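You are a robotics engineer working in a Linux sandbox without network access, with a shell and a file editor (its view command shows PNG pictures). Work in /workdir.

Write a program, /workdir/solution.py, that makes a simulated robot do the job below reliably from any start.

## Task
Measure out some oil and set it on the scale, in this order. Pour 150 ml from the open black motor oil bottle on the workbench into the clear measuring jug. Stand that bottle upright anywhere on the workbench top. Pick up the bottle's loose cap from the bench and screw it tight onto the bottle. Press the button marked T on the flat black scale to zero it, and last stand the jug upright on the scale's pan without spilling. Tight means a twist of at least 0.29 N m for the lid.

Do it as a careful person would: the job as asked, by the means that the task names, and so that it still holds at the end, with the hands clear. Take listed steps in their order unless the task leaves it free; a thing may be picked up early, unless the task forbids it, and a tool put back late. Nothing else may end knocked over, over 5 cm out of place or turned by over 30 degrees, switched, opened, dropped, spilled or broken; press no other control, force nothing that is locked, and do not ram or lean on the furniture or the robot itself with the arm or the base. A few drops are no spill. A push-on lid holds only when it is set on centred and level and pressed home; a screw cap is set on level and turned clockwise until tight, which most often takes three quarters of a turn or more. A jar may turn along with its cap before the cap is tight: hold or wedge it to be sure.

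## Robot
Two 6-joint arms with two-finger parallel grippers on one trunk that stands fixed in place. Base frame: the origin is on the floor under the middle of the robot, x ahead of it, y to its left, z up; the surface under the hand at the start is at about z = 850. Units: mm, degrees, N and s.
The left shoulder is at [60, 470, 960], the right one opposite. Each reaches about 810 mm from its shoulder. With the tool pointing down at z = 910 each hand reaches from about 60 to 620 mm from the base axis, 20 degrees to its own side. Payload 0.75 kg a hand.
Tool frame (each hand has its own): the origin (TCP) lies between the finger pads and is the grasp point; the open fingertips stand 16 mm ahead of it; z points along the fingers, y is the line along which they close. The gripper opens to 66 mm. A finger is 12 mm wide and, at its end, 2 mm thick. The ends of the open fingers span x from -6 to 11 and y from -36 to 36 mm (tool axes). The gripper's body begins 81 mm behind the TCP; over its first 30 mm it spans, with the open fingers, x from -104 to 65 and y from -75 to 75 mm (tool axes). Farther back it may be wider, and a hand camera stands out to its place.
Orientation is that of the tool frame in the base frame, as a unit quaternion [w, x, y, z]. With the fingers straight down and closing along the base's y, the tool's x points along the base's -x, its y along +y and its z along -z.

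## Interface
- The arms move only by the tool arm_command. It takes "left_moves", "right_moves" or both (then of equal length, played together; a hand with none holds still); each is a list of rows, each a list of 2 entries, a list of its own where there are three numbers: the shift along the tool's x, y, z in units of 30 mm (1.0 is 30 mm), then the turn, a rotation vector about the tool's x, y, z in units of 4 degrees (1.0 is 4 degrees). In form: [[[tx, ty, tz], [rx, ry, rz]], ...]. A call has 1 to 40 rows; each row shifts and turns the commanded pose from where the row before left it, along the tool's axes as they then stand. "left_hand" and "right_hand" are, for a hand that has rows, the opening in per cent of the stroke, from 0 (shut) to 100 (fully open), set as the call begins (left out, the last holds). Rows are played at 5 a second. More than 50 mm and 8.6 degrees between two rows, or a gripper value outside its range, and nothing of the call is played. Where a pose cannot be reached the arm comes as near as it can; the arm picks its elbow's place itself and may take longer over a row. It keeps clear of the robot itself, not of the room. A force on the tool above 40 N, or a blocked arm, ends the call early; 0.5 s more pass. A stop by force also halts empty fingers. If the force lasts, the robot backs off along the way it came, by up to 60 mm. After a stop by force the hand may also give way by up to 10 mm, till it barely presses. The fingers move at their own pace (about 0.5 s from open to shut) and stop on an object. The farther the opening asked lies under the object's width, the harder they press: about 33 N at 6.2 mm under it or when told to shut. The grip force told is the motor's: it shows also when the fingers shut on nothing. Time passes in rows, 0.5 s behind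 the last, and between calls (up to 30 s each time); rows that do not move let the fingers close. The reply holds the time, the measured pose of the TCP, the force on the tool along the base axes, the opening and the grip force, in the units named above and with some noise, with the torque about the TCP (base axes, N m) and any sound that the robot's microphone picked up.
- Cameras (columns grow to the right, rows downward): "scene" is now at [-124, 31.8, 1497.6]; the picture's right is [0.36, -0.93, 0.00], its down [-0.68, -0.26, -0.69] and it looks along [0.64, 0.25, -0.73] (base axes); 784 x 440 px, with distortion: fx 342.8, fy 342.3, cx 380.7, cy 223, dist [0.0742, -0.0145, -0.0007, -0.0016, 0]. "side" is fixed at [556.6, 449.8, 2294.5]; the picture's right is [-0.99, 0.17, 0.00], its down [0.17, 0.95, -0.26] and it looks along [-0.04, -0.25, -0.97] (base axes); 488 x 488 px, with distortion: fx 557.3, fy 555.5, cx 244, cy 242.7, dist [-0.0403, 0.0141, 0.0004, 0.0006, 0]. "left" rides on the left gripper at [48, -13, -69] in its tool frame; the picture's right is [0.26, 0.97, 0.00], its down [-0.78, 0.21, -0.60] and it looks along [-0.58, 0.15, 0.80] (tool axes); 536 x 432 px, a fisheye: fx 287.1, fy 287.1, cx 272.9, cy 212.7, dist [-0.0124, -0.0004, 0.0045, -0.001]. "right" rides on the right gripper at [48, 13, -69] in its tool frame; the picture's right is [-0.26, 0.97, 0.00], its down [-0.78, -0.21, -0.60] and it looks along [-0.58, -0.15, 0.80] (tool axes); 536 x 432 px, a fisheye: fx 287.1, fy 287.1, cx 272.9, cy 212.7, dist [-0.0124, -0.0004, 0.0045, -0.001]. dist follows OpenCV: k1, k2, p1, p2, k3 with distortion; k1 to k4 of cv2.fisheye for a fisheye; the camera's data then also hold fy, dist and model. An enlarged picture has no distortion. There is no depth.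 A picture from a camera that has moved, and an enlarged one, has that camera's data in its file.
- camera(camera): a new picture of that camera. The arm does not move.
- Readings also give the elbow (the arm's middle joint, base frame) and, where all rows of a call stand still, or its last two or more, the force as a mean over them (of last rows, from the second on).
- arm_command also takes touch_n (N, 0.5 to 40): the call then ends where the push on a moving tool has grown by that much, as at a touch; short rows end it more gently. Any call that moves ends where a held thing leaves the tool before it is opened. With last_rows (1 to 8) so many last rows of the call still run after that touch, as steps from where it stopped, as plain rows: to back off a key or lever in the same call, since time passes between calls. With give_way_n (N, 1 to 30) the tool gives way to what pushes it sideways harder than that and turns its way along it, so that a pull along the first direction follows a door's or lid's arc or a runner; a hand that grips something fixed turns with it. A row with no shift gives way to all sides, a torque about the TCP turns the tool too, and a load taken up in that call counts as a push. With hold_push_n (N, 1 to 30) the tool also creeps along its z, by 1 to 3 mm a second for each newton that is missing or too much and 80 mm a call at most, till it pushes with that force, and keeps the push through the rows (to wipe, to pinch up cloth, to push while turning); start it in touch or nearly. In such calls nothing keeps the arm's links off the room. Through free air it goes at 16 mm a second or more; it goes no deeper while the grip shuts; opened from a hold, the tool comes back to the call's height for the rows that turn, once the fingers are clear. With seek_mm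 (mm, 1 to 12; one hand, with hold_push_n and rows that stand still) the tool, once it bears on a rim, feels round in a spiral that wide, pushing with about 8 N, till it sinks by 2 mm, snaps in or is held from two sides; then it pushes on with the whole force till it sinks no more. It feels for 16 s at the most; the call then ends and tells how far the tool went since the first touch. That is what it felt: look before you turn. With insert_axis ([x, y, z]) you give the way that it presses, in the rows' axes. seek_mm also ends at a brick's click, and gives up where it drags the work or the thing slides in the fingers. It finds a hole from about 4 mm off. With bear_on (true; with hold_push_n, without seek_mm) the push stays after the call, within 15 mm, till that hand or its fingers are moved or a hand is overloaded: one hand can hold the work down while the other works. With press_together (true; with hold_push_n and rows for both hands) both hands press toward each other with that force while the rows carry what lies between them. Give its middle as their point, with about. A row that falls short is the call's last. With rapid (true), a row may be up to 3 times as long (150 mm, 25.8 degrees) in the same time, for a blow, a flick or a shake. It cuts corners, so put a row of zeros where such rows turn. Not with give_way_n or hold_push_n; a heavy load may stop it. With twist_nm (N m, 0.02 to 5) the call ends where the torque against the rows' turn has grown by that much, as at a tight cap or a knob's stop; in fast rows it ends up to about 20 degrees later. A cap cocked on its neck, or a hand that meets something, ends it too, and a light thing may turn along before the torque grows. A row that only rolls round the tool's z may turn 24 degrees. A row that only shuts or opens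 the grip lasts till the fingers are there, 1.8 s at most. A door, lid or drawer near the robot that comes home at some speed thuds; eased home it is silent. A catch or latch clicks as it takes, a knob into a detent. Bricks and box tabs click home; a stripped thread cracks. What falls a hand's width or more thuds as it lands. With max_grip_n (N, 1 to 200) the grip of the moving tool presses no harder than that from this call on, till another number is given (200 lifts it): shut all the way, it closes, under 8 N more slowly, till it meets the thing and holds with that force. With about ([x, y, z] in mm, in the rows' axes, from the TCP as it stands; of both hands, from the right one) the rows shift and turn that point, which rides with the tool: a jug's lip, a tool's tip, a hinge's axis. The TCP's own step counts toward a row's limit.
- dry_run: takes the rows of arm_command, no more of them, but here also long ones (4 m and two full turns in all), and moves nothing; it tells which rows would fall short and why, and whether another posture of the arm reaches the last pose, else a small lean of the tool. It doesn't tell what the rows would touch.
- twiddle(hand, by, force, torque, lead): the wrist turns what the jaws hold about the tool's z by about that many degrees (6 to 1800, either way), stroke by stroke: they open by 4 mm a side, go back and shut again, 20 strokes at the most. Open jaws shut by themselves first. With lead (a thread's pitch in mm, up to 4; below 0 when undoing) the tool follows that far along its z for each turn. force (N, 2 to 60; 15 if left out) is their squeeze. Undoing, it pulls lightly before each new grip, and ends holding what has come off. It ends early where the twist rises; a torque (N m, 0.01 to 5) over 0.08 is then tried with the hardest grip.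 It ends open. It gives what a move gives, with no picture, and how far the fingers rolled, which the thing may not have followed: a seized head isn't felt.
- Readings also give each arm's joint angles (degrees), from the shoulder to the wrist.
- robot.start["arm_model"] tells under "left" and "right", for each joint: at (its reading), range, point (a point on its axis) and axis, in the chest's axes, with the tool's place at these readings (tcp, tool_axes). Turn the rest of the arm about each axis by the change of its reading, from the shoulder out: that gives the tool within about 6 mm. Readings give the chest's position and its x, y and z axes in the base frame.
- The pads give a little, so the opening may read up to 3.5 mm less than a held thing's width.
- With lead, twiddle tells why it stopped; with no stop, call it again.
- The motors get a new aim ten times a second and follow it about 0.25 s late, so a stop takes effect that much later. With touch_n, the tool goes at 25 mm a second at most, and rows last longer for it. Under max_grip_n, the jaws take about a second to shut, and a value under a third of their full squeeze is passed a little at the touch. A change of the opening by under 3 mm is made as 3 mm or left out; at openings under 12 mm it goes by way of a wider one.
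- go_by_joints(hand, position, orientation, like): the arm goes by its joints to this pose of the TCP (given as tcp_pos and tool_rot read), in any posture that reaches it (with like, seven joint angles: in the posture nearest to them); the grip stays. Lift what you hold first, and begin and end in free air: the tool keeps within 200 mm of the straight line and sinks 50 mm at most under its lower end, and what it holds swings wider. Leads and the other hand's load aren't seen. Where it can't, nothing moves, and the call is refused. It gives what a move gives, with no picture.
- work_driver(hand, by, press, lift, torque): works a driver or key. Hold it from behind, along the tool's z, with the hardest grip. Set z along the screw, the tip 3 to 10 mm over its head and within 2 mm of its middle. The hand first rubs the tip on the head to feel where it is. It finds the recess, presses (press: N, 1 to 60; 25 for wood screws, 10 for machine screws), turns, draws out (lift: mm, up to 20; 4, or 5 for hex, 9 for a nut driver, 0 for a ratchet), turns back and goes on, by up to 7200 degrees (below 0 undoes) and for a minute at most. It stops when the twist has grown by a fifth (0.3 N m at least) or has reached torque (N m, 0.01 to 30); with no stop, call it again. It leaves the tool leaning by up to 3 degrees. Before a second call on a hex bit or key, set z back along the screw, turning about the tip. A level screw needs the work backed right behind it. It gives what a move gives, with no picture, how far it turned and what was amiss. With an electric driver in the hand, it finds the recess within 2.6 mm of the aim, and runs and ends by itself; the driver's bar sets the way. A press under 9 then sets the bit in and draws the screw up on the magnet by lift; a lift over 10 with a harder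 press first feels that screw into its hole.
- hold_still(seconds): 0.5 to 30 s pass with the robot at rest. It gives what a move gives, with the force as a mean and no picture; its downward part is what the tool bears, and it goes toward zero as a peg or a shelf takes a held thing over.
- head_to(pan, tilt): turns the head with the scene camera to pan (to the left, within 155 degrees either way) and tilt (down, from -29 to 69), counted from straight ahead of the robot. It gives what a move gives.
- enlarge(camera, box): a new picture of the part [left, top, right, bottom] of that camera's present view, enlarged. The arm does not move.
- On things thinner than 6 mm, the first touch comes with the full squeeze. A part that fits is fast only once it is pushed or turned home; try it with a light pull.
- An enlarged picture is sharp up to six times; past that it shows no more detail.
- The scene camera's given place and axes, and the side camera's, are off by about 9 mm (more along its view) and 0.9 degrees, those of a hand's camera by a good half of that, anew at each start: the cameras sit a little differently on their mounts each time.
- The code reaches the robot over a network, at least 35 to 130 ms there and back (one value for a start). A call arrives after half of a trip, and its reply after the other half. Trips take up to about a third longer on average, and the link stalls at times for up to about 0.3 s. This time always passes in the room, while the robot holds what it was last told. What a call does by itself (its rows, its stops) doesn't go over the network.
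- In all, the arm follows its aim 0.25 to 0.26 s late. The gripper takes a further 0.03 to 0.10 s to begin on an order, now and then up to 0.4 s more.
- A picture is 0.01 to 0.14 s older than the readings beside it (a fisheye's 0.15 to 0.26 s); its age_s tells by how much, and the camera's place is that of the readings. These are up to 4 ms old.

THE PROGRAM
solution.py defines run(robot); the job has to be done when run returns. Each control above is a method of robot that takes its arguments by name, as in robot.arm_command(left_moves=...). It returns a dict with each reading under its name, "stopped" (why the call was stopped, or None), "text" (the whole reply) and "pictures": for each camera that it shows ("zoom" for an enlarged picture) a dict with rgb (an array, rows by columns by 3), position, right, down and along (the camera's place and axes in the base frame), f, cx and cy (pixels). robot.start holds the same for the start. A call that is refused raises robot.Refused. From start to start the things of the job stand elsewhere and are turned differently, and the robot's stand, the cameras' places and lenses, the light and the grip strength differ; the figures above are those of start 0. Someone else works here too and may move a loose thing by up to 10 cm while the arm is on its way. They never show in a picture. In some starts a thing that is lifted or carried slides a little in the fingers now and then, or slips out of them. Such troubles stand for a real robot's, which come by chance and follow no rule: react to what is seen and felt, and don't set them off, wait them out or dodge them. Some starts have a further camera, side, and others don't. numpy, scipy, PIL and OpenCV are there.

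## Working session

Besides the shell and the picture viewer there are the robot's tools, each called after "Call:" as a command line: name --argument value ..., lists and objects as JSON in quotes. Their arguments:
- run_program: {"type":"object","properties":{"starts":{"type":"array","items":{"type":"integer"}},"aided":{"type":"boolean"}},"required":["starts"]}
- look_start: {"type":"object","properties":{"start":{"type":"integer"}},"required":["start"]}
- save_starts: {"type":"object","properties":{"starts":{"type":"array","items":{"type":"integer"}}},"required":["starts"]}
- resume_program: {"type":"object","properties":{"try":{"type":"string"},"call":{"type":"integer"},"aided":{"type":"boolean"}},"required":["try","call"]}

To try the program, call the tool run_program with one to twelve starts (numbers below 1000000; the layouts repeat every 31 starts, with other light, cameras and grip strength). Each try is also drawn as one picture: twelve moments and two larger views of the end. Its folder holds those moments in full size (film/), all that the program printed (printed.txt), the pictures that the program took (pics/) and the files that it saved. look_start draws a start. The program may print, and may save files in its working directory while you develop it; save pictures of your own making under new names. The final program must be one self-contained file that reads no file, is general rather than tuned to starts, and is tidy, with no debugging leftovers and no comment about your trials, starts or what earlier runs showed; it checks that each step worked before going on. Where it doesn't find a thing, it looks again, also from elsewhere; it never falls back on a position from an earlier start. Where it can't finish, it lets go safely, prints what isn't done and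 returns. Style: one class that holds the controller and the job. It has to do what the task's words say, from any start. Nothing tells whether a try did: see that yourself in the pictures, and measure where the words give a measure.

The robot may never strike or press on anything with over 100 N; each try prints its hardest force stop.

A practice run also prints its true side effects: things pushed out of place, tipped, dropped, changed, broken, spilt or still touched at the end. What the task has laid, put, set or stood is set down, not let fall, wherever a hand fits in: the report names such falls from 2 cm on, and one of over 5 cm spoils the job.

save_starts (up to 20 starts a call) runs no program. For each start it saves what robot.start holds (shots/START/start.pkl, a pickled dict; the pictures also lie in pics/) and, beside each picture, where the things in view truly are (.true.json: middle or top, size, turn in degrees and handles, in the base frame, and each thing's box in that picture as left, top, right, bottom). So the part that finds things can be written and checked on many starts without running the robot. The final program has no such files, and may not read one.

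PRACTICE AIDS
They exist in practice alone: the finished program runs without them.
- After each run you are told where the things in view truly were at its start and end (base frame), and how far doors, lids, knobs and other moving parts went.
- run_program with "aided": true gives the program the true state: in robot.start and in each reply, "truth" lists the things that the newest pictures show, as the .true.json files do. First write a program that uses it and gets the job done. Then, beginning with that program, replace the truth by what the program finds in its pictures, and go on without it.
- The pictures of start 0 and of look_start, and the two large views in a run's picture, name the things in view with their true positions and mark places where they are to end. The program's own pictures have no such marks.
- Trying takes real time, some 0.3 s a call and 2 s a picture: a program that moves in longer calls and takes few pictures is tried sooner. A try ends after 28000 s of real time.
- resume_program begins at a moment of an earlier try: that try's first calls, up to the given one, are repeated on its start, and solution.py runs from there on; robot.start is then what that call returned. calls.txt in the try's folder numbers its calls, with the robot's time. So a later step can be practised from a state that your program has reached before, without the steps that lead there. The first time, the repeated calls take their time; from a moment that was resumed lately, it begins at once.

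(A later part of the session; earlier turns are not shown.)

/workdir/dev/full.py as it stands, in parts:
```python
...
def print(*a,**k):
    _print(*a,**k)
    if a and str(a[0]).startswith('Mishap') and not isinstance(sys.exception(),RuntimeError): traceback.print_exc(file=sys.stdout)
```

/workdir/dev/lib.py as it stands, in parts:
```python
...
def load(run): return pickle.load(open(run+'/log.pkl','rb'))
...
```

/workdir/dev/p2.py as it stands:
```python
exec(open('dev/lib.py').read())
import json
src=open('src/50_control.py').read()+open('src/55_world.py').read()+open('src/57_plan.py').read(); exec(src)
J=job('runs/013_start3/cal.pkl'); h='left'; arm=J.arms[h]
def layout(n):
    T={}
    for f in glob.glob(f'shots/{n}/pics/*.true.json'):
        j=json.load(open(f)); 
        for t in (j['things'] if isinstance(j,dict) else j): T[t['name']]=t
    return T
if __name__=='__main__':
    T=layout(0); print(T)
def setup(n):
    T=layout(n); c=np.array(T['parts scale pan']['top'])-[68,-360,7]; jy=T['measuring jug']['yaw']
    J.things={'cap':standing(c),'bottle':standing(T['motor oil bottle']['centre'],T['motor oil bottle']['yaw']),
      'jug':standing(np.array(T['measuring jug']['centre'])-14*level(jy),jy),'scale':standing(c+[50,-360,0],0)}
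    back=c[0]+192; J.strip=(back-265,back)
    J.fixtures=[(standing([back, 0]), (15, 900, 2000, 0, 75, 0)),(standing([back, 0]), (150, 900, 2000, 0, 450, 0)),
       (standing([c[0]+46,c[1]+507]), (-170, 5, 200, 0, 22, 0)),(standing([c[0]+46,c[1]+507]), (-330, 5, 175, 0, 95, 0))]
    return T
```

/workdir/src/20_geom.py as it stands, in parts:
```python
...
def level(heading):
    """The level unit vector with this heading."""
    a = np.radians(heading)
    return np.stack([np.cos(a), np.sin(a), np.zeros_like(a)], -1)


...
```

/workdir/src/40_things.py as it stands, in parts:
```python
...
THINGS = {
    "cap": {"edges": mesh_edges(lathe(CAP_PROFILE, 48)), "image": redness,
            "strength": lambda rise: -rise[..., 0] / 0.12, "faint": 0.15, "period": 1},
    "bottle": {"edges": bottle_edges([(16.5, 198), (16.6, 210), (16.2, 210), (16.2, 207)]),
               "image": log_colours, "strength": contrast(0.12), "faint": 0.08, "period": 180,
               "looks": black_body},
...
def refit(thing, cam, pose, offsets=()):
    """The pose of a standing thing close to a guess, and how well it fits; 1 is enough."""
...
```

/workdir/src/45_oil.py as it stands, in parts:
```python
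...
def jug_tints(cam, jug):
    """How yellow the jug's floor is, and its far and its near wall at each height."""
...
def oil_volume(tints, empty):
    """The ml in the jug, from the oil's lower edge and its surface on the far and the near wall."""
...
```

```bash
cd /workdir && cat src/70_pour.py src/75_cap.py src/80_scale.py src/90_job.py; cat dev/b.sh dev/mk.sh dev/e19.py dev/e21.py dev/s.sh dev/r.sh dev/sub.py
```

```text
    # ------------------------------------------------------------ pouring

    def take_bottle(self):
        """Come down over the bottle with level fingers and grip its flat sides."""
        bottle = self.things["bottle"]
        self.grip("left", 66, 1)
        self.swing("left", (bottle[0] + UP * 295, tool_axes(heading_of(bottle), 10)))
        grasp = compose(self.look_down_at("bottle", "left"), SIDE_GRASP)
        self.swing("left", raised(grasp, 185))
        self.go("left", raised(grasp, 140), speed=60.0)
        if self.look_again("bottle") is None:
            raise RuntimeError("the bottle is no longer where it was")
        self.descend("left", grasp, (110, 90, 70, 50, 25, 0))
        self.shut_on("bottle", "left", FLAT_SIDES)
        self.held["left"] = "bottle", relative(self.pose("left"), self.things["bottle"])

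    def tip_bottle(self, way, *tilts):
        self.go("left", *[self.holding_at("left", pour_pose(way, tilt)) for tilt in tilts],
                speed=60.0, spin=12.0, within=4.0)

    def roll_bottle(self, angle):
        """Tip the bottle on or back by the wrist's last joint alone."""
        if self.roll("left", angle, 6.5):
            raise RuntimeError("the bottle met something over the jug")

    def read_jug(self):
        """Bring the ml of oil in the jug up to date from a new picture."""
        jug = self.things["jug"]
        cam = self.zoom_on("jug", jug, 6)
        pose, fit = fit_outline(cam, THINGS["jug"], [jug], [3, 3, 0, 0, 0, 0], (3, 1.2))
        if fit < 0.8 or gap(pose, jug)[0] > 4:
            raise RuntimeError("the jug is no longer under the bottle")
        tints = jug_tints(cam, jug[0])
        self.empty_jug = self.empty_jug or tints
        self.oil_ml = oil_volume(tints, self.empty_jug)

    def let_flow(self, way):
        """Tip on in steps that keep the flow gentle, till the jug is about to have enough."""
        begun, rate, aimed = self.oil_ml, 0.0, 0.0
        while (missing := OIL_ML - TRAILING_ML - self.oil_ml) > rate:
            tilt = tilt_of(self.held_pose("left"))
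            before, then = self.oil_ml, self.state["time_s"]
            if tilt > 118:
                raise RuntimeError("the bottle holds too little oil")
            wanted = np.clip(missing / 5, 3.0, 13.0)
            step = 0.4 * (np.sqrt(wanted) - np.sqrt(rate)) + 0.02 * rate
            if (before < begun + 3 and wanted > 6) or tilt > aimed + 12:
                self.move("left", self.holding_at("left", pour_pose(way, tilt + step)))
                aimed = tilt
            else:
                self.roll_bottle(step)
            self.read_jug()
            gain = (self.oil_ml - before) / (self.state["time_s"] - then)
            rate = max(0.4 * rate + 0.6 * gain, 0.0)

    def measure_out(self, way):
        """Pour, read the jug at rest, and top it up if it is short."""
        if self.oil_ml < 3:
            self.empty_jug = None
        self.read_jug()
        self.tip_bottle(way, 66)
        back = 0.0
        while self.oil_ml < OIL_ML - TRAILING_ML - 1:
            self.roll_bottle(back)
            try:
                self.let_flow(way)
            finally:
                self.roll_bottle(-12.0 * ("left" in self.held))
            self.call("hold_still", seconds=3.0)
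            self.read_jug()
            back = 8.0

    def pour_oil(self):
        if self.poured:
            return
        for name in THINGS:
            self.find(name)
        self.put_bottle_at(self.place_for_pouring(self.pour_ways()))
        self.pick_up("bottle", "left", self.take_bottle)
        self.refresh("jug")
        way = self.choose_way(self.pour_ways(), self.joints("left"))[1]
        if way is None:
            raise RuntimeError("the bottle cannot be brought over the jug")
        start, here = self.holding_at("left", pour_pose(way, 0)), self.pose("left")
        self.go("left", (at_height(here[0], start[0][2]), here[1]), start, speed=70.0, spin=20.0,
                within=5.0)
        self.check_held("left")
        if self.look_again("jug") is None:
            raise RuntimeError("the jug is no longer where it was")
        self.tip_bottle(way, 30, 55)
        try:
            self.check_held("left")
            self.measure_out(way)
            self.poured = True
            print(f"Poured about {self.oil_ml:.0f} ml.")
        finally:
            if "left" in self.held:
                self.tip_bottle(way, 55)
                self.check_held("left")
                self.tip_bottle(way, 30, 0)

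    def stand_bottle(self):
        if "left" in self.held:
            self.put_back("left")
        self.rise("left")
        self.park("left")
        self.find("bottle")

    # ------------------------------------------------------------ capping

    def cap_on_neck(self):
        """The cap's height over the bottle's foot, if the head sees it on the neck, else None."""
        guess = raised(standing(self.things["bottle"][0]), CAP_TIGHT_Z + 1)
        pose, fit = fit_outline(self.zoom_on("cap", guess), THINGS["cap"],
                                [raised(guess, z) for z in (0, 8, 16)], [1, 1, 8, 0, 0, 0])
        return pose[0][2] - BENCH_Z if fit > 0.9 else None

    def ready_cap(self):
        """Move the jug, the bottle or the cap till the cap can be gripped from straight above."""
        for name in THINGS:
            self.find(name)
        with self.supposing(bottle=self.place_clear_of("cap") or self.things["bottle"]):
            blocked = self.cap_choice() is None
        if blocked and gap(self.things["jug"], self.things["cap"])[0] < 200:
            self.put_jug_beside_scale(1)
        if self.cap_choice() is None or self.rate_place(self.things["bottle"]) < 0.4:
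            self.put_bottle_at(self.place_clear_of("cap"))
        if self.cap_choice() is None:
            self.shift("cap", self.choose_grasp("cap", self.cap_options()))
        choice = self.cap_choice()
        if choice is None:
            raise RuntimeError("the cap cannot be gripped from above")
        return choice[1]

    def over_neck(self, height):
        """The tool at this height over the bottle, with its wrist wound up for a long turn."""
        place = self.things["bottle"][0]
        heading = bearing(place - self.arms["left"]["shoulder"])
        return place + UP * height, tool_axes(heading, 0, -160)

    def bottle_by(self, part, height, cam):
        """The bottle's pose, from where a hand's camera sees its mouth or its cap."""
        place, axes = self.things["bottle"]
        guesses = [standing(place + offset, 0, BENCH_Z + height)
                   for offset in [0] + ring(4) + ring(9)]
        pose, fit = fit_outline(cam, part, guesses, [5, 5, 2, 0, 0, 0], (4, 2, 1.2, 1.0))
        if fit < 0.75:
            raise RuntimeError("the bottle is no longer where it was")
        return at_height(pose[0], BENCH_Z), axes

    def seat_cap(self):
        """Set the held cap level on the neck, dabbing round the place seen till it goes over."""
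        def tool_at(height, off=0.0):
            place, axes = self.over_neck(height)
            return place + off - axes @ self.held["left"][1][0], axes

        def cap_height():
            return self.held_pose("left")[0][2] - BENCH_Z

        self.rise("left")
        self.come_down("left", compose(self.over_neck(270), standing([-23, 0], 0, 0)), ["bottle"])
        cam = self.hand_view("left", self.hand_picture("left"))
        guesses = [raised(self.held_pose("left"), -drop) for drop in (0, 6, 12)]
        cap, fit = fit_outline(cam, THINGS["cap"], guesses, [3, 3, 3, 2, 2, 0])
        if fit < 0.7:
            raise RuntimeError("the cap is not seen in the hand")
        self.held["left"] = "cap", relative(self.pose("left"), cap)
        self.things["bottle"] = self.bottle_by(MOUTH, 0, cam)
        self.go("left", tool_at(MOUTH_Z + 14), speed=30.0, within=2.0)
        for dab in range(30):
            off = 0.4 * np.sqrt(dab) * level(137.5 * dab)
            self.go("left", tool_at(MOUTH_Z + 6, off), speed=30.0, within=2.5)
            self.move("left", tool_at(MOUTH_Z - 8, off), speed=15.0)
            if cap_height() < MOUTH_Z - 3.5:
                break
        else:
            raise RuntimeError("the cap did not go over the neck")
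        self.move("left", tool_at(CAP_TIGHT_Z + 2), speed=15.0)
        self.move("left", tool_at(CAP_TIGHT_Z), speed=2.0, push=8.0)
        if abs(cap_height() - CAP_TIGHT_Z - 2) > 6:
            raise RuntimeError("the cap does not rest on the neck's thread")

    def start_cap(self):
        """Pick up the cap and turn it half a turn onto the neck, so that its thread bears."""
        self.find("bottle")
        if self.cap_on_neck() is None:
            self.models["bottle"] = THINGS["bottle"]
            self.take("cap", "left", self.ready_cap())
            self.seat_cap()
            del self.held["left"]
            self.models["bottle"] = CAPPED
            self.roll("left", 180, 5.0, twist_nm=0.2)
            self.clear_hand("left")
            self.find("bottle")
            if self.cap_on_neck() is None:
                raise RuntimeError("the cap is not seen on the neck")
        self.things.pop("cap", None)

    def ready_bottle(self):
        """Stand the bottle where both hands get at it, with the jug out of the way."""
        for name in list(self.things):
            self.find(name)
        place = self.place_for_tightening()
        for side in (1, -1):
            if place is None:
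                self.put_jug_beside_scale(side)
                place = self.place_for_tightening()
        self.put_bottle_at(place)

    def hold_bottle(self):
        """Hold the standing bottle by its flat sides, so that it cannot turn with the cap."""
        self.grip("right", 66, 1)
        self.come_down("right", compose(self.things["bottle"], HOLD_LOOK), ["bottle"])
        cam = self.hand_view("right", self.hand_picture("right"))
        grasp = compose(self.bottle_by(THINGS["cap"], CAP_TIGHT_Z, cam), HOLD_GRASP)
        self.go("right", raised(grasp, 120), speed=50.0, within=2.0)
        self.descend("right", grasp, (90, 68, 45, 22, 0))
        self.shut_on("bottle", "right", FLAT_SIDES)
        self.relax("right")

    def grip_cap_on_neck(self):
        self.grip("left", 66, 1)
        self.come_down("left", self.over_neck(270), ["bottle"])
        cam = self.hand_view("left", self.hand_picture("left"))
        self.things["bottle"] = self.bottle_by(THINGS["cap"], CAP_TIGHT_Z, cam)
        self.descend("left", self.over_neck(CAP_TIGHT_Z + 16), (30, 15, 0))
        self.shut_on("cap", "left")
        self.relax("left")

    def wrist_room(self):
        """How many degrees the left wrist can still turn the cap on."""
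        return self.joints("left")[5] - self.arms["left"]["range"][5, 0] - 4

    def turn_cap(self):
        """Turn the cap on as far as the wrist goes, slowly once it bears; tells if it is tight."""
        while self.wrist_room() > 10:
            self.roll("left", self.wrist_room() - 3, 5.0, twist_nm=0.15)
            twists = []
            while self.wrist_room() > 2.5 and (len(twists) < 3 or twists[-1] > 0.1):
                self.call("hold_still", seconds=1.0)
                twists.append(self.state["left_moment"][2])
                if twists[-1] > TWIST_NM or (len(twists) > 7 and min(twists[-5:]) > TWIST_NM - 0.1):
                    return True
                self.roll("left", 2.5, 2.5)
        return False

    def tighten_cap(self):
        """Hold the bottle and turn its cap tight, with a new grip if the wrist is at its end."""
        self.start_cap()
        self.ready_bottle()
        self.hold_bottle()
        self.grip_cap_on_neck()
        room = self.wrist_room()
        tight = self.turn_cap()
        if not tight:
            self.let_go("left")
            self.roll("left", self.wrist_room() - room, 20.0)
            self.shut_on("cap", "left")
            tight = self.turn_cap()
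        for hand in HANDS:
            self.clear_hand(hand)
        self.find("bottle")
        if not tight or (self.cap_on_neck() or np.inf) > CAP_TIGHT_Z + 3.5:
            raise RuntimeError("the cap is not tight on the neck")

    # ------------------------------------------------------------ the scale

    def zero_scale(self):
        """Press the T button with the tips of the shut fingers."""
        scale = self.find("scale")
        self.refresh("jug")
        options = [(hand, (BUTTON - axes @ FINGERTIP, axes), None) for hand in HANDS[::-1]
                   for lean in (0, 20, 35) for aside in (0, -30, 30, -60, 60, -90, 90)
                   for axes in [tool_axes(self.radial(hand, scale) + aside, lean)]]
        choice = self.choose_grasp("scale", options)
        if choice is None:
            raise RuntimeError("the scale's button is out of reach")
        hand, press, _ = choice
        self.grip(hand, 0, 1)
        self.come_down(hand, raised(compose(scale, press), HOVER), ["scale"])
        press = compose(self.look_down_at("scale", hand), press)
        self.go(hand, raised(press, 25), speed=40.0, within=1.5)
        self.go(hand, raised(press, 9), speed=25.0, within=1.5)
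        for depth in (5, 6, 7, 8):
            self.move(hand, raised(press, -depth), speed=12.0)
            if "click" in self.state["text"]:
                break
        else:
            raise RuntimeError("the scale's button did not click")
        self.rise(hand)
        self.park(hand)

    def jug_on_pan(self):
        guess = standing(self.pan(), 0, BENCH_Z + PAN_Z)
        pose, fit = locate(THINGS["jug"], self.zoom_on("jug", guess, 20), guess, 25.0)
        return fit > FOUND["jug"] and gap(pose, guess)[0] < 22

    def weigh_jug(self):
        """Pinch the jug's wall and stand the jug in the middle of the pan."""
        self.find("scale")
        if not self.jug_on_pan():
            self.find("jug")
            if self.jug_choice([self.pan()]) is None:
                self.put_jug_beside_scale(1)
            self.put_jug_at([self.pan()])
            if not self.jug_on_pan():
                raise RuntimeError("the jug is not seen on the pan")

    # ------------------------------------------------------------ the job

    def prepare(self):
        self.calibrate()
        self.survey_bench()

    def clear_hand(self, hand):
        """Set down what a hand holds, and take the hand out of the work."""
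        if hand in self.held:
            try:
                self.put_back(hand)
            except (RuntimeError, self.robot.Refused):
                if hand in self.held:
                    drop = self.held_pose(hand)[0][2] - BENCH_Z + 3
                    self.move(hand, raised(self.pose(hand), -drop), speed=25.0)
        self.let_go(hand)
        self.rise(hand)
        self.park(hand)

    def attempt(self, step, tries=5):
        """Do a step; after a mishap clear the hands, look again and begin the step anew."""
        for _ in range(tries):
            try:
                step()
                return True
            except Exception as mishap:
                print(f"Mishap: {mishap}.")
            for hand in HANDS:
                try:
                    self.clear_hand(hand)
                except Exception as mishap:
                    print(f"Mishap: {mishap}.")
        return False

    def work(self):
        steps = [(self.prepare, "find the bench"), (self.pour_oil, "pour the oil"),
                 (self.stand_bottle, "stand the bottle"), (self.tighten_cap, "screw the cap on"),
                 (self.zero_scale, "zero the scale"), (self.weigh_jug, "stand the jug on the pan")]
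        for number, (step, _) in enumerate(steps):
            if not self.attempt(step):
                print("Not done: " + ", ".join(words for _, words in steps[number:]) + ".")
                return
        print("The job is done.")


def run(robot):
    OilJob(robot).work()
#!/bin/bash
# build a dev program: all of src without its run(), the harness and the named parts
cd /workdir; (cat src/*.py | python3 -c "import sys; s=sys.stdin.read(); print(s[:s.rindex('def run(robot)')])"; cat dev/harness.py dev/full.py "$@") > solution.py; python3 -m py_compile solution.py && echo built
#!/bin/bash
cd /workdir; cat "$@" > solution.py; python3 -m py_compile solution.py && echo built
def run(robot): harness(robot, lambda d: d.work())
def body(d):
    d.things['jug']=standing([383.1,97.1],81.6); d.things['scale']=standing([397.6,-90],0.2)
    d.held['right']='jug',relative(d.pose('right'),standing([384,96.8],81.6,878))
    d.note_sliding('right',np.array([0,0.9,-7.9,-0.9,6.9,2.9]))
    print('pose',d.pose('right')[0],d.torques('right'),d.loads['right'])
    hand,grasp,goal=d.jug_choice([d.pan()]); print(hand,goal[0],heading_of(goal))
    poses=d.carry_path('jug',goal); print([p[0] for p in poses])
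    play=d.play
    def slow(hand,rows,**o):
        for i in range(0,len(rows),2):
            play(hand,rows[i:i+2],**o); d.look(); t=d.truth['measuring jug']; print('   jug',t['centre'],t['yaw'],t['tilt'])
    d.play=slow
    d.move('right',*[d.holding_at('right',p) for p in poses],speed=70.,spin=20.)
LOADS=[0,0,0,0,0,0.]
def run(robot): harness(robot, body, '/workdir/runs/033_start157/zero_scale.pkl')
#!/bin/bash
# short summary of runs: steps, mishaps, texts
for r in /workdir/runs/$1*; do echo "##### $(basename $r)"; grep -E "^(Mishap|Not done|The job|Poured|Traceback|[A-Za-z]*Error)|TEXT" $r/out.txt | grep -v -E "TEXT \['stops so far[^']*'\] None|changed by as much as|heard: click" | cut -c1-${2:-150} | uniq; done
#!/bin/bash
# r.sh RUN FROM TO [width]: calls FROM..TO of a run
awk -v a=$2 -v b=$3 '/^#[0-9]+/{n=substr($1,2)+0} n>=a&&n<=b' /workdir/runs/$1/out.txt | grep -v -E "TEXT \['stops so far[^']*'\] None" | sed -e "s/arm_command //; s/go_by_joints/gbj/; s/the force on the tool changed by as much.*/TOUCH/; s/  */ /g; s/'//g" | cut -c1-${4:-170}
def sub(path, old, new):
    path='/workdir/src/'+path; s=open(path).read(); assert s.count(old)==1, (path, old, s.count(old)); open(path,'w').write(s.replace(old,new))
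def between(path, start, end, new):
    path='/workdir/src/'+path; s=open(path).read(); a=s.index(start); b=len(s) if end is None else s.index(end,a+1); open(path,'w').write(s[:a]+new+s[b:])
```

```bash
cd /workdir && cat dev/v61.py dev/v62.py; cat dev/harness.py dev/full.py; cat dev/lib.py; cat dev/disp.py
```

```text
exec(open('/workdir/dev/lib.py').read())
D=pickle.load(open('/workdir/tmp_oil.pkl','rb'))
E=[];T=[];O=[];C=[]
for k,d in D.items():
    jug=d['jug'][0]; e=jug_tints(d['cams'][0],jug); true=(d['w']-160)/.88
    V=np.array([oil_volume(jug_tints(c,jug),e) for c in d['cams'][1:]])
    t=jug_tints(d['cams'][-2],jug); C.append((tint_edge(t[1]-e[1],(1,-1.3))[1],tint_edge(t[2]-e[2],(-1.3,1))[1],np.mean(t[0]-e[0]>.1)))
    off=[]
    for a in (0,90,180,270):
        j=jug+4*level(a); off.append(oil_volume(jug_tints(d['cams'][-1],j),jug_tints(d['cams'][0],j))-true)
    print(k[1],round(true),V.round().astype(int),np.array(off).round()); E.append(V[-1]-true); T.append(true-V[-2]); O+=off
print(np.mean(E),np.std(E),np.mean(T),np.std(T),np.mean(O),np.std(O),np.min(C,0))
exec(open('/workdir/dev/lib.py').read())
ring=lambda r: list(r*level(np.arange(0,360,60)))
D=pickle.load(open('/workdir/tmp_oil.pkl','rb'))
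th=THINGS['jug']; ims=[]
for k,d in D.items():
    jug=d['jug']; cam=d['cams'][0]
    image=th['image'](cam['rgb']); field=blur(edge_directions(image,th['faint']),0.6)
    res=[]
    for off in [0]+ring(2)+ring(4):
        p,s=snap_outline(cam,th,image,(jug[0]+off,jug[1]),[8,8,0,0,0,6],(6,4,2,1.2)); res.append((*(p[0]-jug[0])[:2],s,agreement(cam,th,field,p)))
    res=np.array(res); res2=[]
    for off in [0]+ring(2)+ring(4):
        p,s=snap_outline(cam,th,image,(jug[0]+off,jug[1]),[8,8,0,0,0,6],(3,2,1.2,1.2)); res2.append((*(p[0]-jug[0])[:2],s,agreement(cam,th,field,p)))
    res2=np.array(res2)
    t=jug_tints(d['cams'][-2],jug[0]); e=jug_tints(cam,jug[0]); foot=tint_edge(t[2]-e[2],(-1.3,1),high=11)[0]
    print(k[1],round(foot,1),'first',res[0],'best',res[(res[:,2]+res[:,3]/5).argmax()],'fine',res2[(res2[:,2]+res2[:,3]/5).argmax()])
    if k[1]==185:
        for p in (jug,(jug[0]+[-3.3,-1.3,0],jug[1])):
            im=big(cam,3); show(im,cam,th,p,3); ims.append(im[50:1300,650:1700])
sheet(ims,2,scale=0.7)


import sys, pickle, time, traceback
np.set_printoptions(suppress=True, precision=1, linewidth=200)
class Dev(OilJob):
    def __init__(s, robot, saved=None):
        s.log=[]; s.truth={}; s.n=0; s.tag=''
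        if saved is None: OilJob.__init__(s, robot)
        else:
            s.__dict__.update(saved); s.robot=robot; s.state.update(robot.start); s.log=[]; s.n=0; s.__dict__.setdefault('models',dict(THINGS)); s.__dict__.setdefault('loads',{h:np.array([0,.7,.3,0,0,0]) for h in HANDS})
        s.see(robot.start)
    def see(s,r):
        for t in r.get('truth',[]) or []: s.truth[t['name']]=t
    def call(s, name, **kw):
        r=OilJob.call(s,name,**kw); s.n+=1; s.see(r)
        if r.get('pictures'): s.log.append((s.n,s.tag,{k:v for k,v in s.state.items() if k not in('pictures','truth','arm_model')},r['pictures'],dict(s.truth),s.head_error.copy(),dict(s.errors)))
        known=('time_s','left_','right_','chest','head pan','taken')
        ex=[l for l in r['text'].split('\n') if l and not l.startswith(known+('stops so far',)) and 'joints allow' not in l and 'of its own' not in l]
        hs=[h for h in HANDS if h+'_moves' in kw or kw.get('hand')==h]
        for h in hs:
            p,R=s.pose(h); o={k:v for k,v in kw.items() if k not in('left_moves','right_moves','position','orientation','like','hand')}
            print(f"#{s.n} t={s.state['time_s']} {name} {h[0]} n={len(kw.get(h+'_moves',[]))} {o or ''} p={p} q={s.joints(h)} F={s.state[h+'_contact_force']} M={s.state[h+'_moment']} o={s.state[h+'_opening']} g={s.state[h+'_grasp_force']}")
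        if ex or r.get('stopped'): print(f'#{s.n}   TEXT',ex,r.get('stopped'))
        return r
    def snapshot(s,name):
        pickle.dump({k:v for k,v in s.__dict__.items() if k not in('robot','log','models')},open(name+'.pkl','wb')); print('SNAP',name,'at call',s.n)
    def true(s,name,key='centre'): return np.array(s.truth[name][key],float)
    def tell(s,*names):
        s.look()
        for n in names: print('TRUTH',{k:v for k,v in s.truth[n].items() if k not in('size',)})
def harness(robot, body, saved=None):
    out=sys.stdout; sys.stdout=open('out.txt','w')
    d=Dev(robot, saved and pickle.load(open(saved,'rb')))
    try: body(d)
    except Exception: traceback.print_exc(file=sys.stdout); print('EXCEPTION',file=out)
    finally:
        pickle.dump(d.log,open('log.pkl','wb')); sys.stdout.flush(); sys.stdout=out
NAMES=('motor oil bottle','lid','measuring jug')
def attempt(s,step,tries=4):
    print('=== STEP',step.__name__,'t',s.state['time_s'],'real',round(time.time()-T0)); s.tag=step.__name__
    ok=OilJob.attempt(s,step,tries)
    s.look(); print('=== END',step.__name__,ok,{n[:3]:(t.get('centre'),t.get('yaw'),t.get('tilt')) for n,t in s.truth.items() if n in NAMES or 'scale' in n})
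    print('=== BELIEF',{n:(p[0].round(1).tolist(),round(heading_of(p))) for n,p in s.things.items()})
    if step.__name__=='weigh_jug' and 'scale' in s.things: s.tag='display'; s.enlarge(placed(s.things['scale'],np.array([[-86,0,18.]])))
    s.snapshot(step.__name__); sys.stdout.flush(); return ok
Dev.attempt=attempt
def logged(name,fmt):
    f=getattr(OilJob,name)
    def g(s,*a,**k):
        r=f(s,*a,**k); print('   >',name,fmt(s,a,r)); return r
    setattr(Dev,name,g)
logged('read_jug',lambda s,a,r:f"t={s.state['time_s']} tilt={tilt_of(s.held_pose('left')):.2f} V={s.oil_ml:.1f}")
logged('find',lambda s,a,r:f"{a[0]} {r[0]} {heading_of(r):.1f}")
logged('look_down_at',lambda s,a,r:f"{a[0]} {r[0]} {heading_of(r):.1f}")
logged('check_held',lambda s,a,r:f"{s.held[a[0]][0]} at {s.held_pose(a[0])[0]} tilt {tilt_of(s.held_pose(a[0])):.1f} tcp-in-thing {inverse(s.held[a[0]][1])[0]} slid {r:.0f} o={s.state[a[0]+'_opening']}")
logged('cap_on_neck',lambda s,a,r:f"{r}")
logged('turn_cap',lambda s,a,r:f"{r}")
for nm in ('start_cap','ready_bottle','hold_bottle','put_jug_at','put_bottle_at'): logged(nm,lambda s,a,r:(s.look(),'DONE',{n[:3]:(t.get('centre'),t.get('yaw'),t.get('tilt')) for n,t in s.truth.items() if n in NAMES})[1:])
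logged('choose_way',lambda s,a,r:'') if False else None
T0=time.time()
_refit=refit
def refit(thing,cam,pose,*a):
    r=_refit(thing,cam,pose,*a); name=next((n for n in THINGS if THINGS[n] is thing),"capped"); print(f"   ~ refit {name} {'hand' if cam['fisheye'] else 'head'} fit={r[1]:.2f} moved={gap(r[0],pose)[0]:.1f},{gap(r[0],pose)[1]:.1f} at {r[0][0][:2]}"); return r
_fo=fit_outline
def fit_outline(cam,thing,guesses,spread,*a):
    r=_fo(cam,thing,guesses,spread,*a)
    if list(spread[:3]) not in([8,8,0],[3,3,0]): print(f"   ~ part {list(spread[:3])} n={len(guesses)} {r[0][0]} {r[1]:.2f}")
    elif list(spread[:3])==[3,3,0] and r[1]<1.3: print(f"   ~ readjug {r[1]:.2f}")
    return r
_print=print
def print(*a,**k):
    _print(*a,**k)
    if a and str(a[0]).startswith('Mishap') and not isinstance(sys.exception(),RuntimeError): traceback.print_exc(file=sys.stdout)
import pickle, glob, sys, time
exec(''.join(open(f).read() for f in sorted(glob.glob('/workdir/src/[1-4]*.py'))))
np.set_printoptions(suppress=True,precision=2,linewidth=200)
def load(run): return pickle.load(open(run+'/log.pkl','rb'))
def scene_cam(e,key=None):
    p=e[3]; return shifted(camera_of(p.get('zoom',p.get('scene'))),e[5])
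def ring(c,r,z,n=72): return at_height(c,z)+level(np.arange(n)*360/n)*r
def draw(im,cam,P,col=(0,255,0),s=1,dots=True):
    uv=(project(cam,np.reshape(P,(-1,3)))+0.5)*s-0.5
    for u,v in uv:
        if abs(u)<1e4 and abs(v)<1e4: cv2.circle(im,(int(u*16),int(v*16)),14,col,-1,cv2.LINE_AA,4)
def big(cam,s=1,gamma=1.0):
    im=(255*(cam['rgb']/255.)**gamma).astype(np.uint8)
    return cv2.resize(im,None,fx=s,fy=s,interpolation=cv2.INTER_CUBIC)
def sheet(ims,cols,out='/workdir/view/a.png',scale=1):
    h=max(i.shape[0] for i in ims); w=max(i.shape[1] for i in ims); rows=(len(ims)+cols-1)//cols
    M=np.zeros((rows*h,cols*w,3),np.uint8)
    for k,i in enumerate(ims): M[(k//cols)*h:(k//cols)*h+i.shape[0],(k%cols)*w:(k%cols)*w+i.shape[1]]=i if i.ndim==3 else i[...,None]
    if scale!=1: M=cv2.resize(M,None,fx=scale,fy=scale,interpolation=cv2.INTER_AREA)
    cv2.imwrite(out,M[...,::-1])
def show(im,cam,thing,pose,s=1,col=(0,255,0)):
    pts=seen_outline(cam,thing['edges'],pose)[0]; draw(im,cam,placed(pose,pts),col,s)
def crop(im,uv,h):
    u,v=int(uv[0]),int(uv[1]); P=cv2.copyMakeBorder(im,h,h,h,h,cv2.BORDER_CONSTANT)
    u=min(max(u,0),im.shape[1]); v=min(max(v,0),im.shape[0]); return P[v:v+2*h,u:u+2*h]
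exec(''.join(open(f).read() for f in sorted(glob.glob('/workdir/src/[5-9]*.py'))))
def job(path):
    J=OilJob.__new__(OilJob); J.__dict__.update(pickle.load(open(path,'rb'))); J.models=dict(THINGS); return J
def plane(cam,pose,ur,vr,step=0.4,gamma=0.6,grid=20):
    U,V=np.meshgrid(np.arange(*ur,step),np.arange(vr[1],vr[0],-step)); im=drape([cam],placed(pose,np.stack([U,0*U,V],-1)))[0]
    im=(255*(im.clip(0,255)/255)**gamma).astype(np.uint8).copy(); o=im.copy()
    for u in range(-400,400,grid):
        x=int((u-ur[0])/step); y=int((vr[1]-u)/step)
        cv2.line(o,(x,0),(x,2000),(0,255,0),1); cv2.line(o,(0,y),(2000,y),(0,255,0),1); cv2.putText(im,str(u),(x,10),0,0.35,(255,0,0)); cv2.putText(im,str(u),(0,y),0,0.35,(255,0,0))
    return cv2.addWeighted(im,0.75,o,0.25,0)
import sys,glob,pickle,numpy as np,cv2
ims=[]
for r in sorted(glob.glob('/workdir/runs/'+sys.argv[1]+'*')):
    log=pickle.load(open(r+'/log.pkl','rb'))
    e=[l for l in log if l[1]=='display']
    if not e: continue
    im=e[-1][3]['zoom']['rgb'].copy()
    h,w=im.shape[:2]
    im=im[h//2-90:h//2+90,w//2-150:w//2+150].copy()
    cv2.putText(im,r.split('start')[-1],(4,18),0,0.6,(255,255,0),2); ims.append(im)
while len(ims)%4: ims.append(ims[0]*0)
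cv2.imwrite('/workdir/tmp_disp.png',np.vstack([np.hstack(ims[i:i+4]) for i in range(0,len(ims),4)])[...,::-1])
```

```bash
cd /workdir && dev/s.sh 038; cat dev/p14.py
```

```text
##### 038_start170
Poured about 148 ml.
#392   TEXT ['stopped in row 16 (left hand): the torque grew by the amount asked; the commanded pose is now the measured one'] stopped in row 16 (left
The job is done.
##### 038_start171
Poured about 149 ml.
Mishap: the jug is out of reach.
Not done: screw the cap on, zero the scale, stand the jug on the pan.
##### 038_start177
Poured about 148 ml.
#349   TEXT ['stopped in row 17 (left hand): the torque grew by the amount asked; the commanded pose is now the measured one'] stopped in row 17 (left
The job is done.
##### 038_start183
Poured about 152 ml.
#364   TEXT ['stopped in row 15 (left hand): the torque grew by the amount asked; the commanded pose is now the measured one'] stopped in row 15 (left
The job is done.
##### 038_start184
Poured about 151 ml.
#359   TEXT ['stopped in row 18 (left hand): the torque grew by the amount asked; the commanded pose is now the measured one'] stopped in row 18 (left
The job is done.
##### 038_start185
Poured about 145 ml.
Mishap: something is in the right hand's way.
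#388   TEXT ['stopped in row 18 (left hand): the torque grew by the amount asked; the commanded pose is now the measured one'] stopped in row 18 (left
The job is done.
##### 038_start193
Poured about 145 ml.
#349   TEXT ['stopped in row 16 (left hand): the torque grew by the amount asked; the commanded pose is now the measured one'] stopped in row 16 (left
The job is done.
##### 038_start194
Poured about 148 ml.
#317   TEXT ['stopped in row 16 (left hand): the torque grew by the amount asked; the commanded pose is now the measured one'] stopped in row 16 (left
The job is done.
##### 038_start196
Poured about 149 ml.
#348   TEXT ['stopped in row 15 (left hand): the torque grew by the amount asked; the commanded pose is now the measured one'] stopped in row 15 (left
The job is done.
##### 038_start199
Poured about 149 ml.
#380   TEXT ['stopped in row 17 (left hand): the torque grew by the amount asked; the commanded pose is now the measured one'] stopped in row 17 (left
The job is done.
##### 038_start203
Poured about 150 ml.
#332   TEXT ['stopped in row 21 (left hand): the torque grew by the amount asked; the commanded pose is now the measured one'] stopped in row 21 (left
The job is done.
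##### 038_start207
Poured about 153 ml.
#390   TEXT ['stopped in row 16 (left hand): the torque grew by the amount asked; the commanded pose is now the measured one'] stopped in row 16 (left
The job is done.
__name__='x'; exec(open('dev/p2.py').read().replace("open('src/50_control.py').read()+open('src/55_world.py').read()+open('src/57_plan.py').read()","''.join(open(f).read() for f in sorted(glob.glob('src/[5-9]*.py')))"))
out=[]
def sh(s,name,c):
    if c is None: raise RuntimeError(f'{name} FAIL')
    cp=[raised(c[2],200)]*2 if name=='cap' else J.carry_path(name,c[2]); st=[blend(a,b,s) for a,b in zip(cp,cp[1:]) for s in np.linspace(0,1,8)]
    r=round(min(J.room(placed(p,thing_points(name)),[name,'bench']) for p in st))
    g=J.rate_grasp(name,c[0],c[1],[J.things[name],*cp,c[2]]) if name!='cap' else 0; J.things[name]=c[2]; out.append(f"{name}:{c[0][0]}{round(180-tilt_of(c[1]))} {c[2][0][:2].round().astype(int)} up{cp[0][0][2]-850:.0f} g{g:.1f}")
OilJob.shift=sh; OilJob.find=lambda s,n:s.things[n]
def chain(label):
    out.clear(); t0=time.time()
    try:
        J.put_bottle_at(J.place_for_pouring(J.pour_ways())); out.append('POUR'); J.ready_cap(); out.append('CAP %.1f'%J.way_down('left',J.over_neck(270),['bottle'])[0]); del J.things['cap']
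        J.ready_bottle(); P=J.things['bottle']
        wr=J.way_down('right',raised(compose(P,HOLD_GRASP),135),['bottle'])[0]; rh=J.rate_hold(P)
        wl=J.way_down('left',J.over_neck(270),['bottle'])[0]
        out.append('h%d hold %.1f %.1f %.1f'%(round(heading_of(P)),rh,wr,wl))
        J.put_jug_at([placed(J.things['scale'],PAN)])
    except RuntimeError as e: out.append('!!!!! '+str(e))
    print(label,' | '.join(out),round(time.time()-t0),flush=True)
if len(sys.argv)>1 and sys.argv[0].endswith('p14.py'):
  for n in map(int,sys.argv[1:]): setup(n); chain(n)
```

```bash
cd /workdir && python3 dev/v61.py; for n in 170 183 193 207; do grep read_jug runs/038_start$n/out.txt | awk '{printf "%s %s %s | ", $3,$4,$5}'; echo; done
```

```text
157 148 [  0   0   5  13  31  43  60  73  88  98 106 114 122 126 131 149] [ 7.  5. -7. -6.]
158 149 [  0   0   0   0   4  19  38  51  70  83  99 109 120 126 129 149] [ 4. -2. -7. 19.]
159 156 [  0   8  24  38  54  70  82  99 109 118 124 133 135 137 140 154] [ 1.  0. -7. -7.]
166 161 [  6  19  35  50  67  77  92 103 113 121 128 131 136 143 145 162] [ 8.  5. -7. -1.]
175 155 [  0   0   3  17  35  46  64  73  83  98 109 119 125 130 136 152] [ 5. -4. -8.  1.]
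179 151 [  0   0   0   1  15  32  48  64  79  93 106 117 125 129 134 152] [ 8. -9. -7.  4.]
180 148 [  0   0   0   4  19  38  60  72  87  95 107 113 122 128 139 150] [  7. -16.  -7.   0.]
181 152 [  0   0   0   0   0  11  28  44  62  72  87 103 116 124 130 148] [  0.  -5.  -9. -14.]
182 153 [  0   0   0   2  16  33  46  63  72  85  97 108 118 126 138 153] [ 7. -8. -8.  7.]
170 144 [  0   0   0   0   0  11  19  42  58  71  82  95 107 119 128 145] [ 6. -2. -6. -0.]
177 147 [  0   0   0   0   4  20  30  42  59  74  86  99 110 120 129 149] [ 10. -11.  -7.   7.]
183 157 [  0   0   7  19  36  51  66  78  87  99 109 118 125 130 140 152] [  2.  -9. -12.  -6.]
184 149 [  0   0   0   7  17  36  54  69  80  93 106 115 120 129 131 149] [ 6.  0. -6.  3.]
185 173 [  0   0   0   0  12  20  24  62  83 105 119 130 141 151 160 173] [  3.   5.  -6. -10.]
193 140 [  0   0   0   3  17  33  41  58  66  78  88  97 106 117 124 140] [ 6.  0. -5.  2.]
194 148 [  0   0   0   0   9  20  38  53  65  80  91 101 116 123 137 149] [ 6. -3. -4.  9.]
196 147 [  0   0   0   0   7  23  39  56  71  84  97 108 120 128 131 148] [ 8. -6. -5.  9.]
199 149 [  0   0   0   0   1  16  38  55  66  78  95 109 122 131 136 152] [ 8.  5. -3.  0.]
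203 150 [  0   0   0   6  19  36  54  70  82  91 103 113 121 127 135 149] [ 7. -6. -9. -5.]
207 150 [  0   0   0   0  22  31  42  53  67  83  92 104 118 126 132 153] [ 14. -18.  -6.  12.]
0.10114088153233639 2.176324049425953 15.958362482155561 3.0260894300136747 -0.7834259148634178 7.3309178265185455 [0.09 0.15 0.82]
t=217.8 tilt=53.19 V=0.0 | t=220.8 tilt=67.17 V=0.0 | t=221.8 tilt=68.70 V=0.0 | t=222.8 tilt=70.30 V=0.0 | t=223.7 tilt=71.59 V=0.0 | t=224.6 tilt=73.14 V=0.0 | t=225.5 tilt=74.33 V=0.0 | t=226.4 tilt=75.80 V=0.0 | t=227.3 tilt=77.28 V=0.0 | t=228.2 tilt=78.81 V=0.0 | t=229.4 tilt=80.38 V=0.0 | t=230.3 tilt=81.83 V=0.0 | t=231.2 tilt=83.50 V=0.0 | t=232.1 tilt=85.09 V=0.0 | t=233.1 tilt=86.57 V=0.0 | t=234.0 tilt=87.88 V=0.0 | t=235.1 tilt=89.54 V=10.6 | t=235.9 tilt=90.16 V=18.5 | t=236.8 tilt=90.38 V=43.9 | t=237.8 tilt=90.52 V=61.9 | t=238.7 tilt=90.50 V=77.9 | t=239.6 tilt=90.53 V=86.7 | t=240.5 tilt=91.33 V=97.7 | t=241.4 tilt=91.28 V=111.7 | t=242.3 tilt=91.27 V=124.3 | t=243.2 tilt=90.98 V=134.0 | t=247.9 tilt=78.80 V=148.3 | 
t=194.2 tilt=53.82 V=0.0 | t=197.3 tilt=67.42 V=0.0 | t=198.3 tilt=68.68 V=0.0 | t=199.4 tilt=70.40 V=0.0 | t=200.3 tilt=72.03 V=0.0 | t=201.3 tilt=73.63 V=0.0 | t=202.2 tilt=74.95 V=0.0 | t=203.2 tilt=76.61 V=0.0 | t=204.2 tilt=78.27 V=0.0 | t=205.1 tilt=79.51 V=0.0 | t=206.0 tilt=80.97 V=0.0 | t=207.1 tilt=82.71 V=0.0 | t=208.1 tilt=84.25 V=0.0 | t=209.0 tilt=85.92 V=0.0 | t=210.0 tilt=87.24 V=0.0 | t=210.9 tilt=88.90 V=0.0 | t=212.0 tilt=90.40 V=6.9 | t=213.0 tilt=91.30 V=18.9 | t=213.9 tilt=91.62 V=39.5 | t=214.8 tilt=91.98 V=52.5 | t=215.7 tilt=91.95 V=68.5 | t=216.7 tilt=92.04 V=84.5 | t=217.6 tilt=92.03 V=91.8 | t=218.6 tilt=92.65 V=99.2 | t=219.5 tilt=92.65 V=111.0 | t=220.4 tilt=92.61 V=120.6 | t=221.3 tilt=92.55 V=128.8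 | t=222.4 tilt=92.55 V=134.0 | t=223.4 tilt=92.27 V=147.5 | t=228.1 tilt=79.50 V=152.0 | 
t=205.0 tilt=53.13 V=0.0 | t=208.3 tilt=67.59 V=0.0 | t=209.3 tilt=69.11 V=0.0 | t=210.3 tilt=70.62 V=0.0 | t=211.2 tilt=72.00 V=0.0 | t=212.2 tilt=73.74 V=0.0 | t=213.2 tilt=75.03 V=0.0 | t=214.4 tilt=76.87 V=0.0 | t=215.4 tilt=78.34 V=0.0 | t=216.4 tilt=79.49 V=0.0 | t=217.4 tilt=81.04 V=0.0 | t=218.4 tilt=82.54 V=0.0 | t=219.4 tilt=83.95 V=0.0 | t=220.4 tilt=85.36 V=0.0 | t=221.3 tilt=86.74 V=0.0 | t=222.5 tilt=88.52 V=2.7 | t=223.7 tilt=89.46 V=17.1 | t=224.6 tilt=89.57 V=37.4 | t=225.6 tilt=90.04 V=49.6 | t=226.5 tilt=90.04 V=63.4 | t=227.5 tilt=90.04 V=77.2 | t=228.5 tilt=90.40 V=86.7 | t=229.4 tilt=90.75 V=94.0 | t=230.4 tilt=90.75 V=108.0 | t=231.3 tilt=90.87 V=117.7 | t=232.3 tilt=90.87 V=125.1 | t=233.3 tilt=90.42 V=135.5 | t=238.1 tilt=78.35 V=144.5 | 
t=184.6 tilt=52.79 V=0.0 | t=188.3 tilt=67.31 V=0.0 | t=189.2 tilt=68.69 V=0.0 | t=190.1 tilt=70.10 V=0.0 | t=191.0 tilt=71.72 V=0.0 | t=191.9 tilt=72.99 V=0.0 | t=192.8 tilt=74.41 V=0.0 | t=193.7 tilt=76.17 V=0.0 | t=194.5 tilt=77.93 V=0.0 | t=195.5 tilt=79.10 V=0.0 | t=196.4 tilt=80.79 V=0.0 | t=197.3 tilt=81.67 V=0.0 | t=198.2 tilt=83.14 V=0.0 | t=199.1 tilt=84.83 V=0.0 | t=200.0 tilt=86.46 V=0.1 | t=201.1 tilt=88.24 V=21.6 | t=202.0 tilt=88.39 V=37.4 | t=202.9 tilt=88.37 V=46.7 | t=203.7 tilt=89.14 V=56.8 | t=204.6 tilt=89.27 V=72.1 | t=205.5 tilt=89.27 V=87.4 | t=206.4 tilt=89.58 V=97.0 | t=207.2 tilt=89.74 V=106.6 | t=208.2 tilt=89.86 V=119.9 | t=209.1 tilt=89.89 V=126.6 | t=209.9 tilt=89.56 V=135.5 | t=214.6 tilt=77.21 V=152.8 | 
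```

```bash
cd /workdir && cp -r src src_ctx9 && cat > dev/v63.py <<'EOF'
exec(open('/workdir/dev/lib.py').read())
ring=lambda r: list(r*level(np.arange(0,360,60)))
D=pickle.load(open('/workdir/tmp_oil.pkl','rb'))
th=THINGS['jug']; rng=np.random.default_rng(0)
out={}
for k,d in D.items():
    jug=d['jug']; cam=d['cams'][0]; true=(d['w']-160)/.88; row=[]
    for name,offs in (('1',[]),('r3',ring(3)),('r24',ring(2)+ring(4))):
        E=[]
        for a in (0,120,240):
            t0=time.time()
            p,f=refit(th,cam,(jug[0]+3*level(a+30),jug[1]),offs); dt=time.time()-t0
            E.append(oil_volume(jug_tints(d['cams'][-1],p[0]),jug_tints(cam,p[0]))-true)
        out.setdefault(name,[]).extend(E); row.append(np.round(E))
    print(k[1],row,round(dt,2))
for n,E in out.items(): print(n,np.mean(E),np.std(E),np.abs(E).max())
EOF
OMP_NUM_THREADS=1 python3 dev/v63.py
```

```text
157 [array([1., 1., 0.]), array([1., 1., 1.]), array([1., 1., 1.])] 0.32
158 [array([-0.,  0., -0.]), array([-0.,  0., -0.]), array([-0.,  0., -0.])] 0.31
159 [array([-3., -3., -3.]), array([-3., -3., -3.]), array([-3., -3., -3.])] 0.31
166 [array([-0., -1.,  0.]), array([-0.,  0.,  0.]), array([ 0., -1.,  0.])] 0.32
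175 [array([-3., -3., -3.]), array([-3., -3., -3.]), array([-3., -3., -3.])] 0.32
179 [array([1., 1., 1.]), array([1., 1., 1.]), array([1., 1., 1.])] 0.31
180 [array([2., 2., 2.]), array([2., 2., 2.]), array([2., 1., 2.])] 0.32
181 [array([-4., -4., -4.]), array([-4., -4., -4.]), array([-4., -4., -4.])] 0.3
182 [array([-0.,  0., -0.]), array([-0.,  0., -0.]), array([-0.,  0., -0.])] 0.32
170 [array([1., 1., 1.]), array([1., 1., 1.]), array([1., 1., 1.])] 0.31
177 [array([3., 4., 3.]), array([3., 4., 3.]), array([3., 4., 3.])] 0.31
183 [array([-5., -5., -5.]), array([-5., -5., -5.]), array([-5., -5., -5.])] 0.3
184 [array([ 0., -0.,  0.]), array([ 0., -0.,  0.]), array([ 0., -0.,  0.])] 0.31
185 [array([ 0., -1., -1.]), array([ 0., -5., -5.]), array([ 0., -5., -5.])] 0.31
193 [array([0., 1., 0.]), array([0., 1., 0.]), array([0., 1., 0.])] 0.3
194 [array([1., 1., 2.]), array([1., 1., 2.]), array([1., 1., 2.])] 0.31
196 [array([1., 1., 1.]), array([1., 1., 1.]), array([1., 1., 1.])] 0.31
199 [array([3., 3., 3.]), array([3., 4., 3.]), array([3., 4., 3.])] 0.31
203 [array([-1., -1., -1.]), array([-1., -1., -1.]), array([-1., -1., -1.])] 0.3
207 [array([3., 4., 3.]), array([4., 4., 3.]), array([3., 4., 3.])] 0.32
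1 0.016184588227725765 2.2906040694932908 5.221261869486341
r3 -0.06053494554805496 2.4815772369183478 5.221261869486341
r24 -0.09445015750326509 2.4856429950358616 5.295565175885542
```

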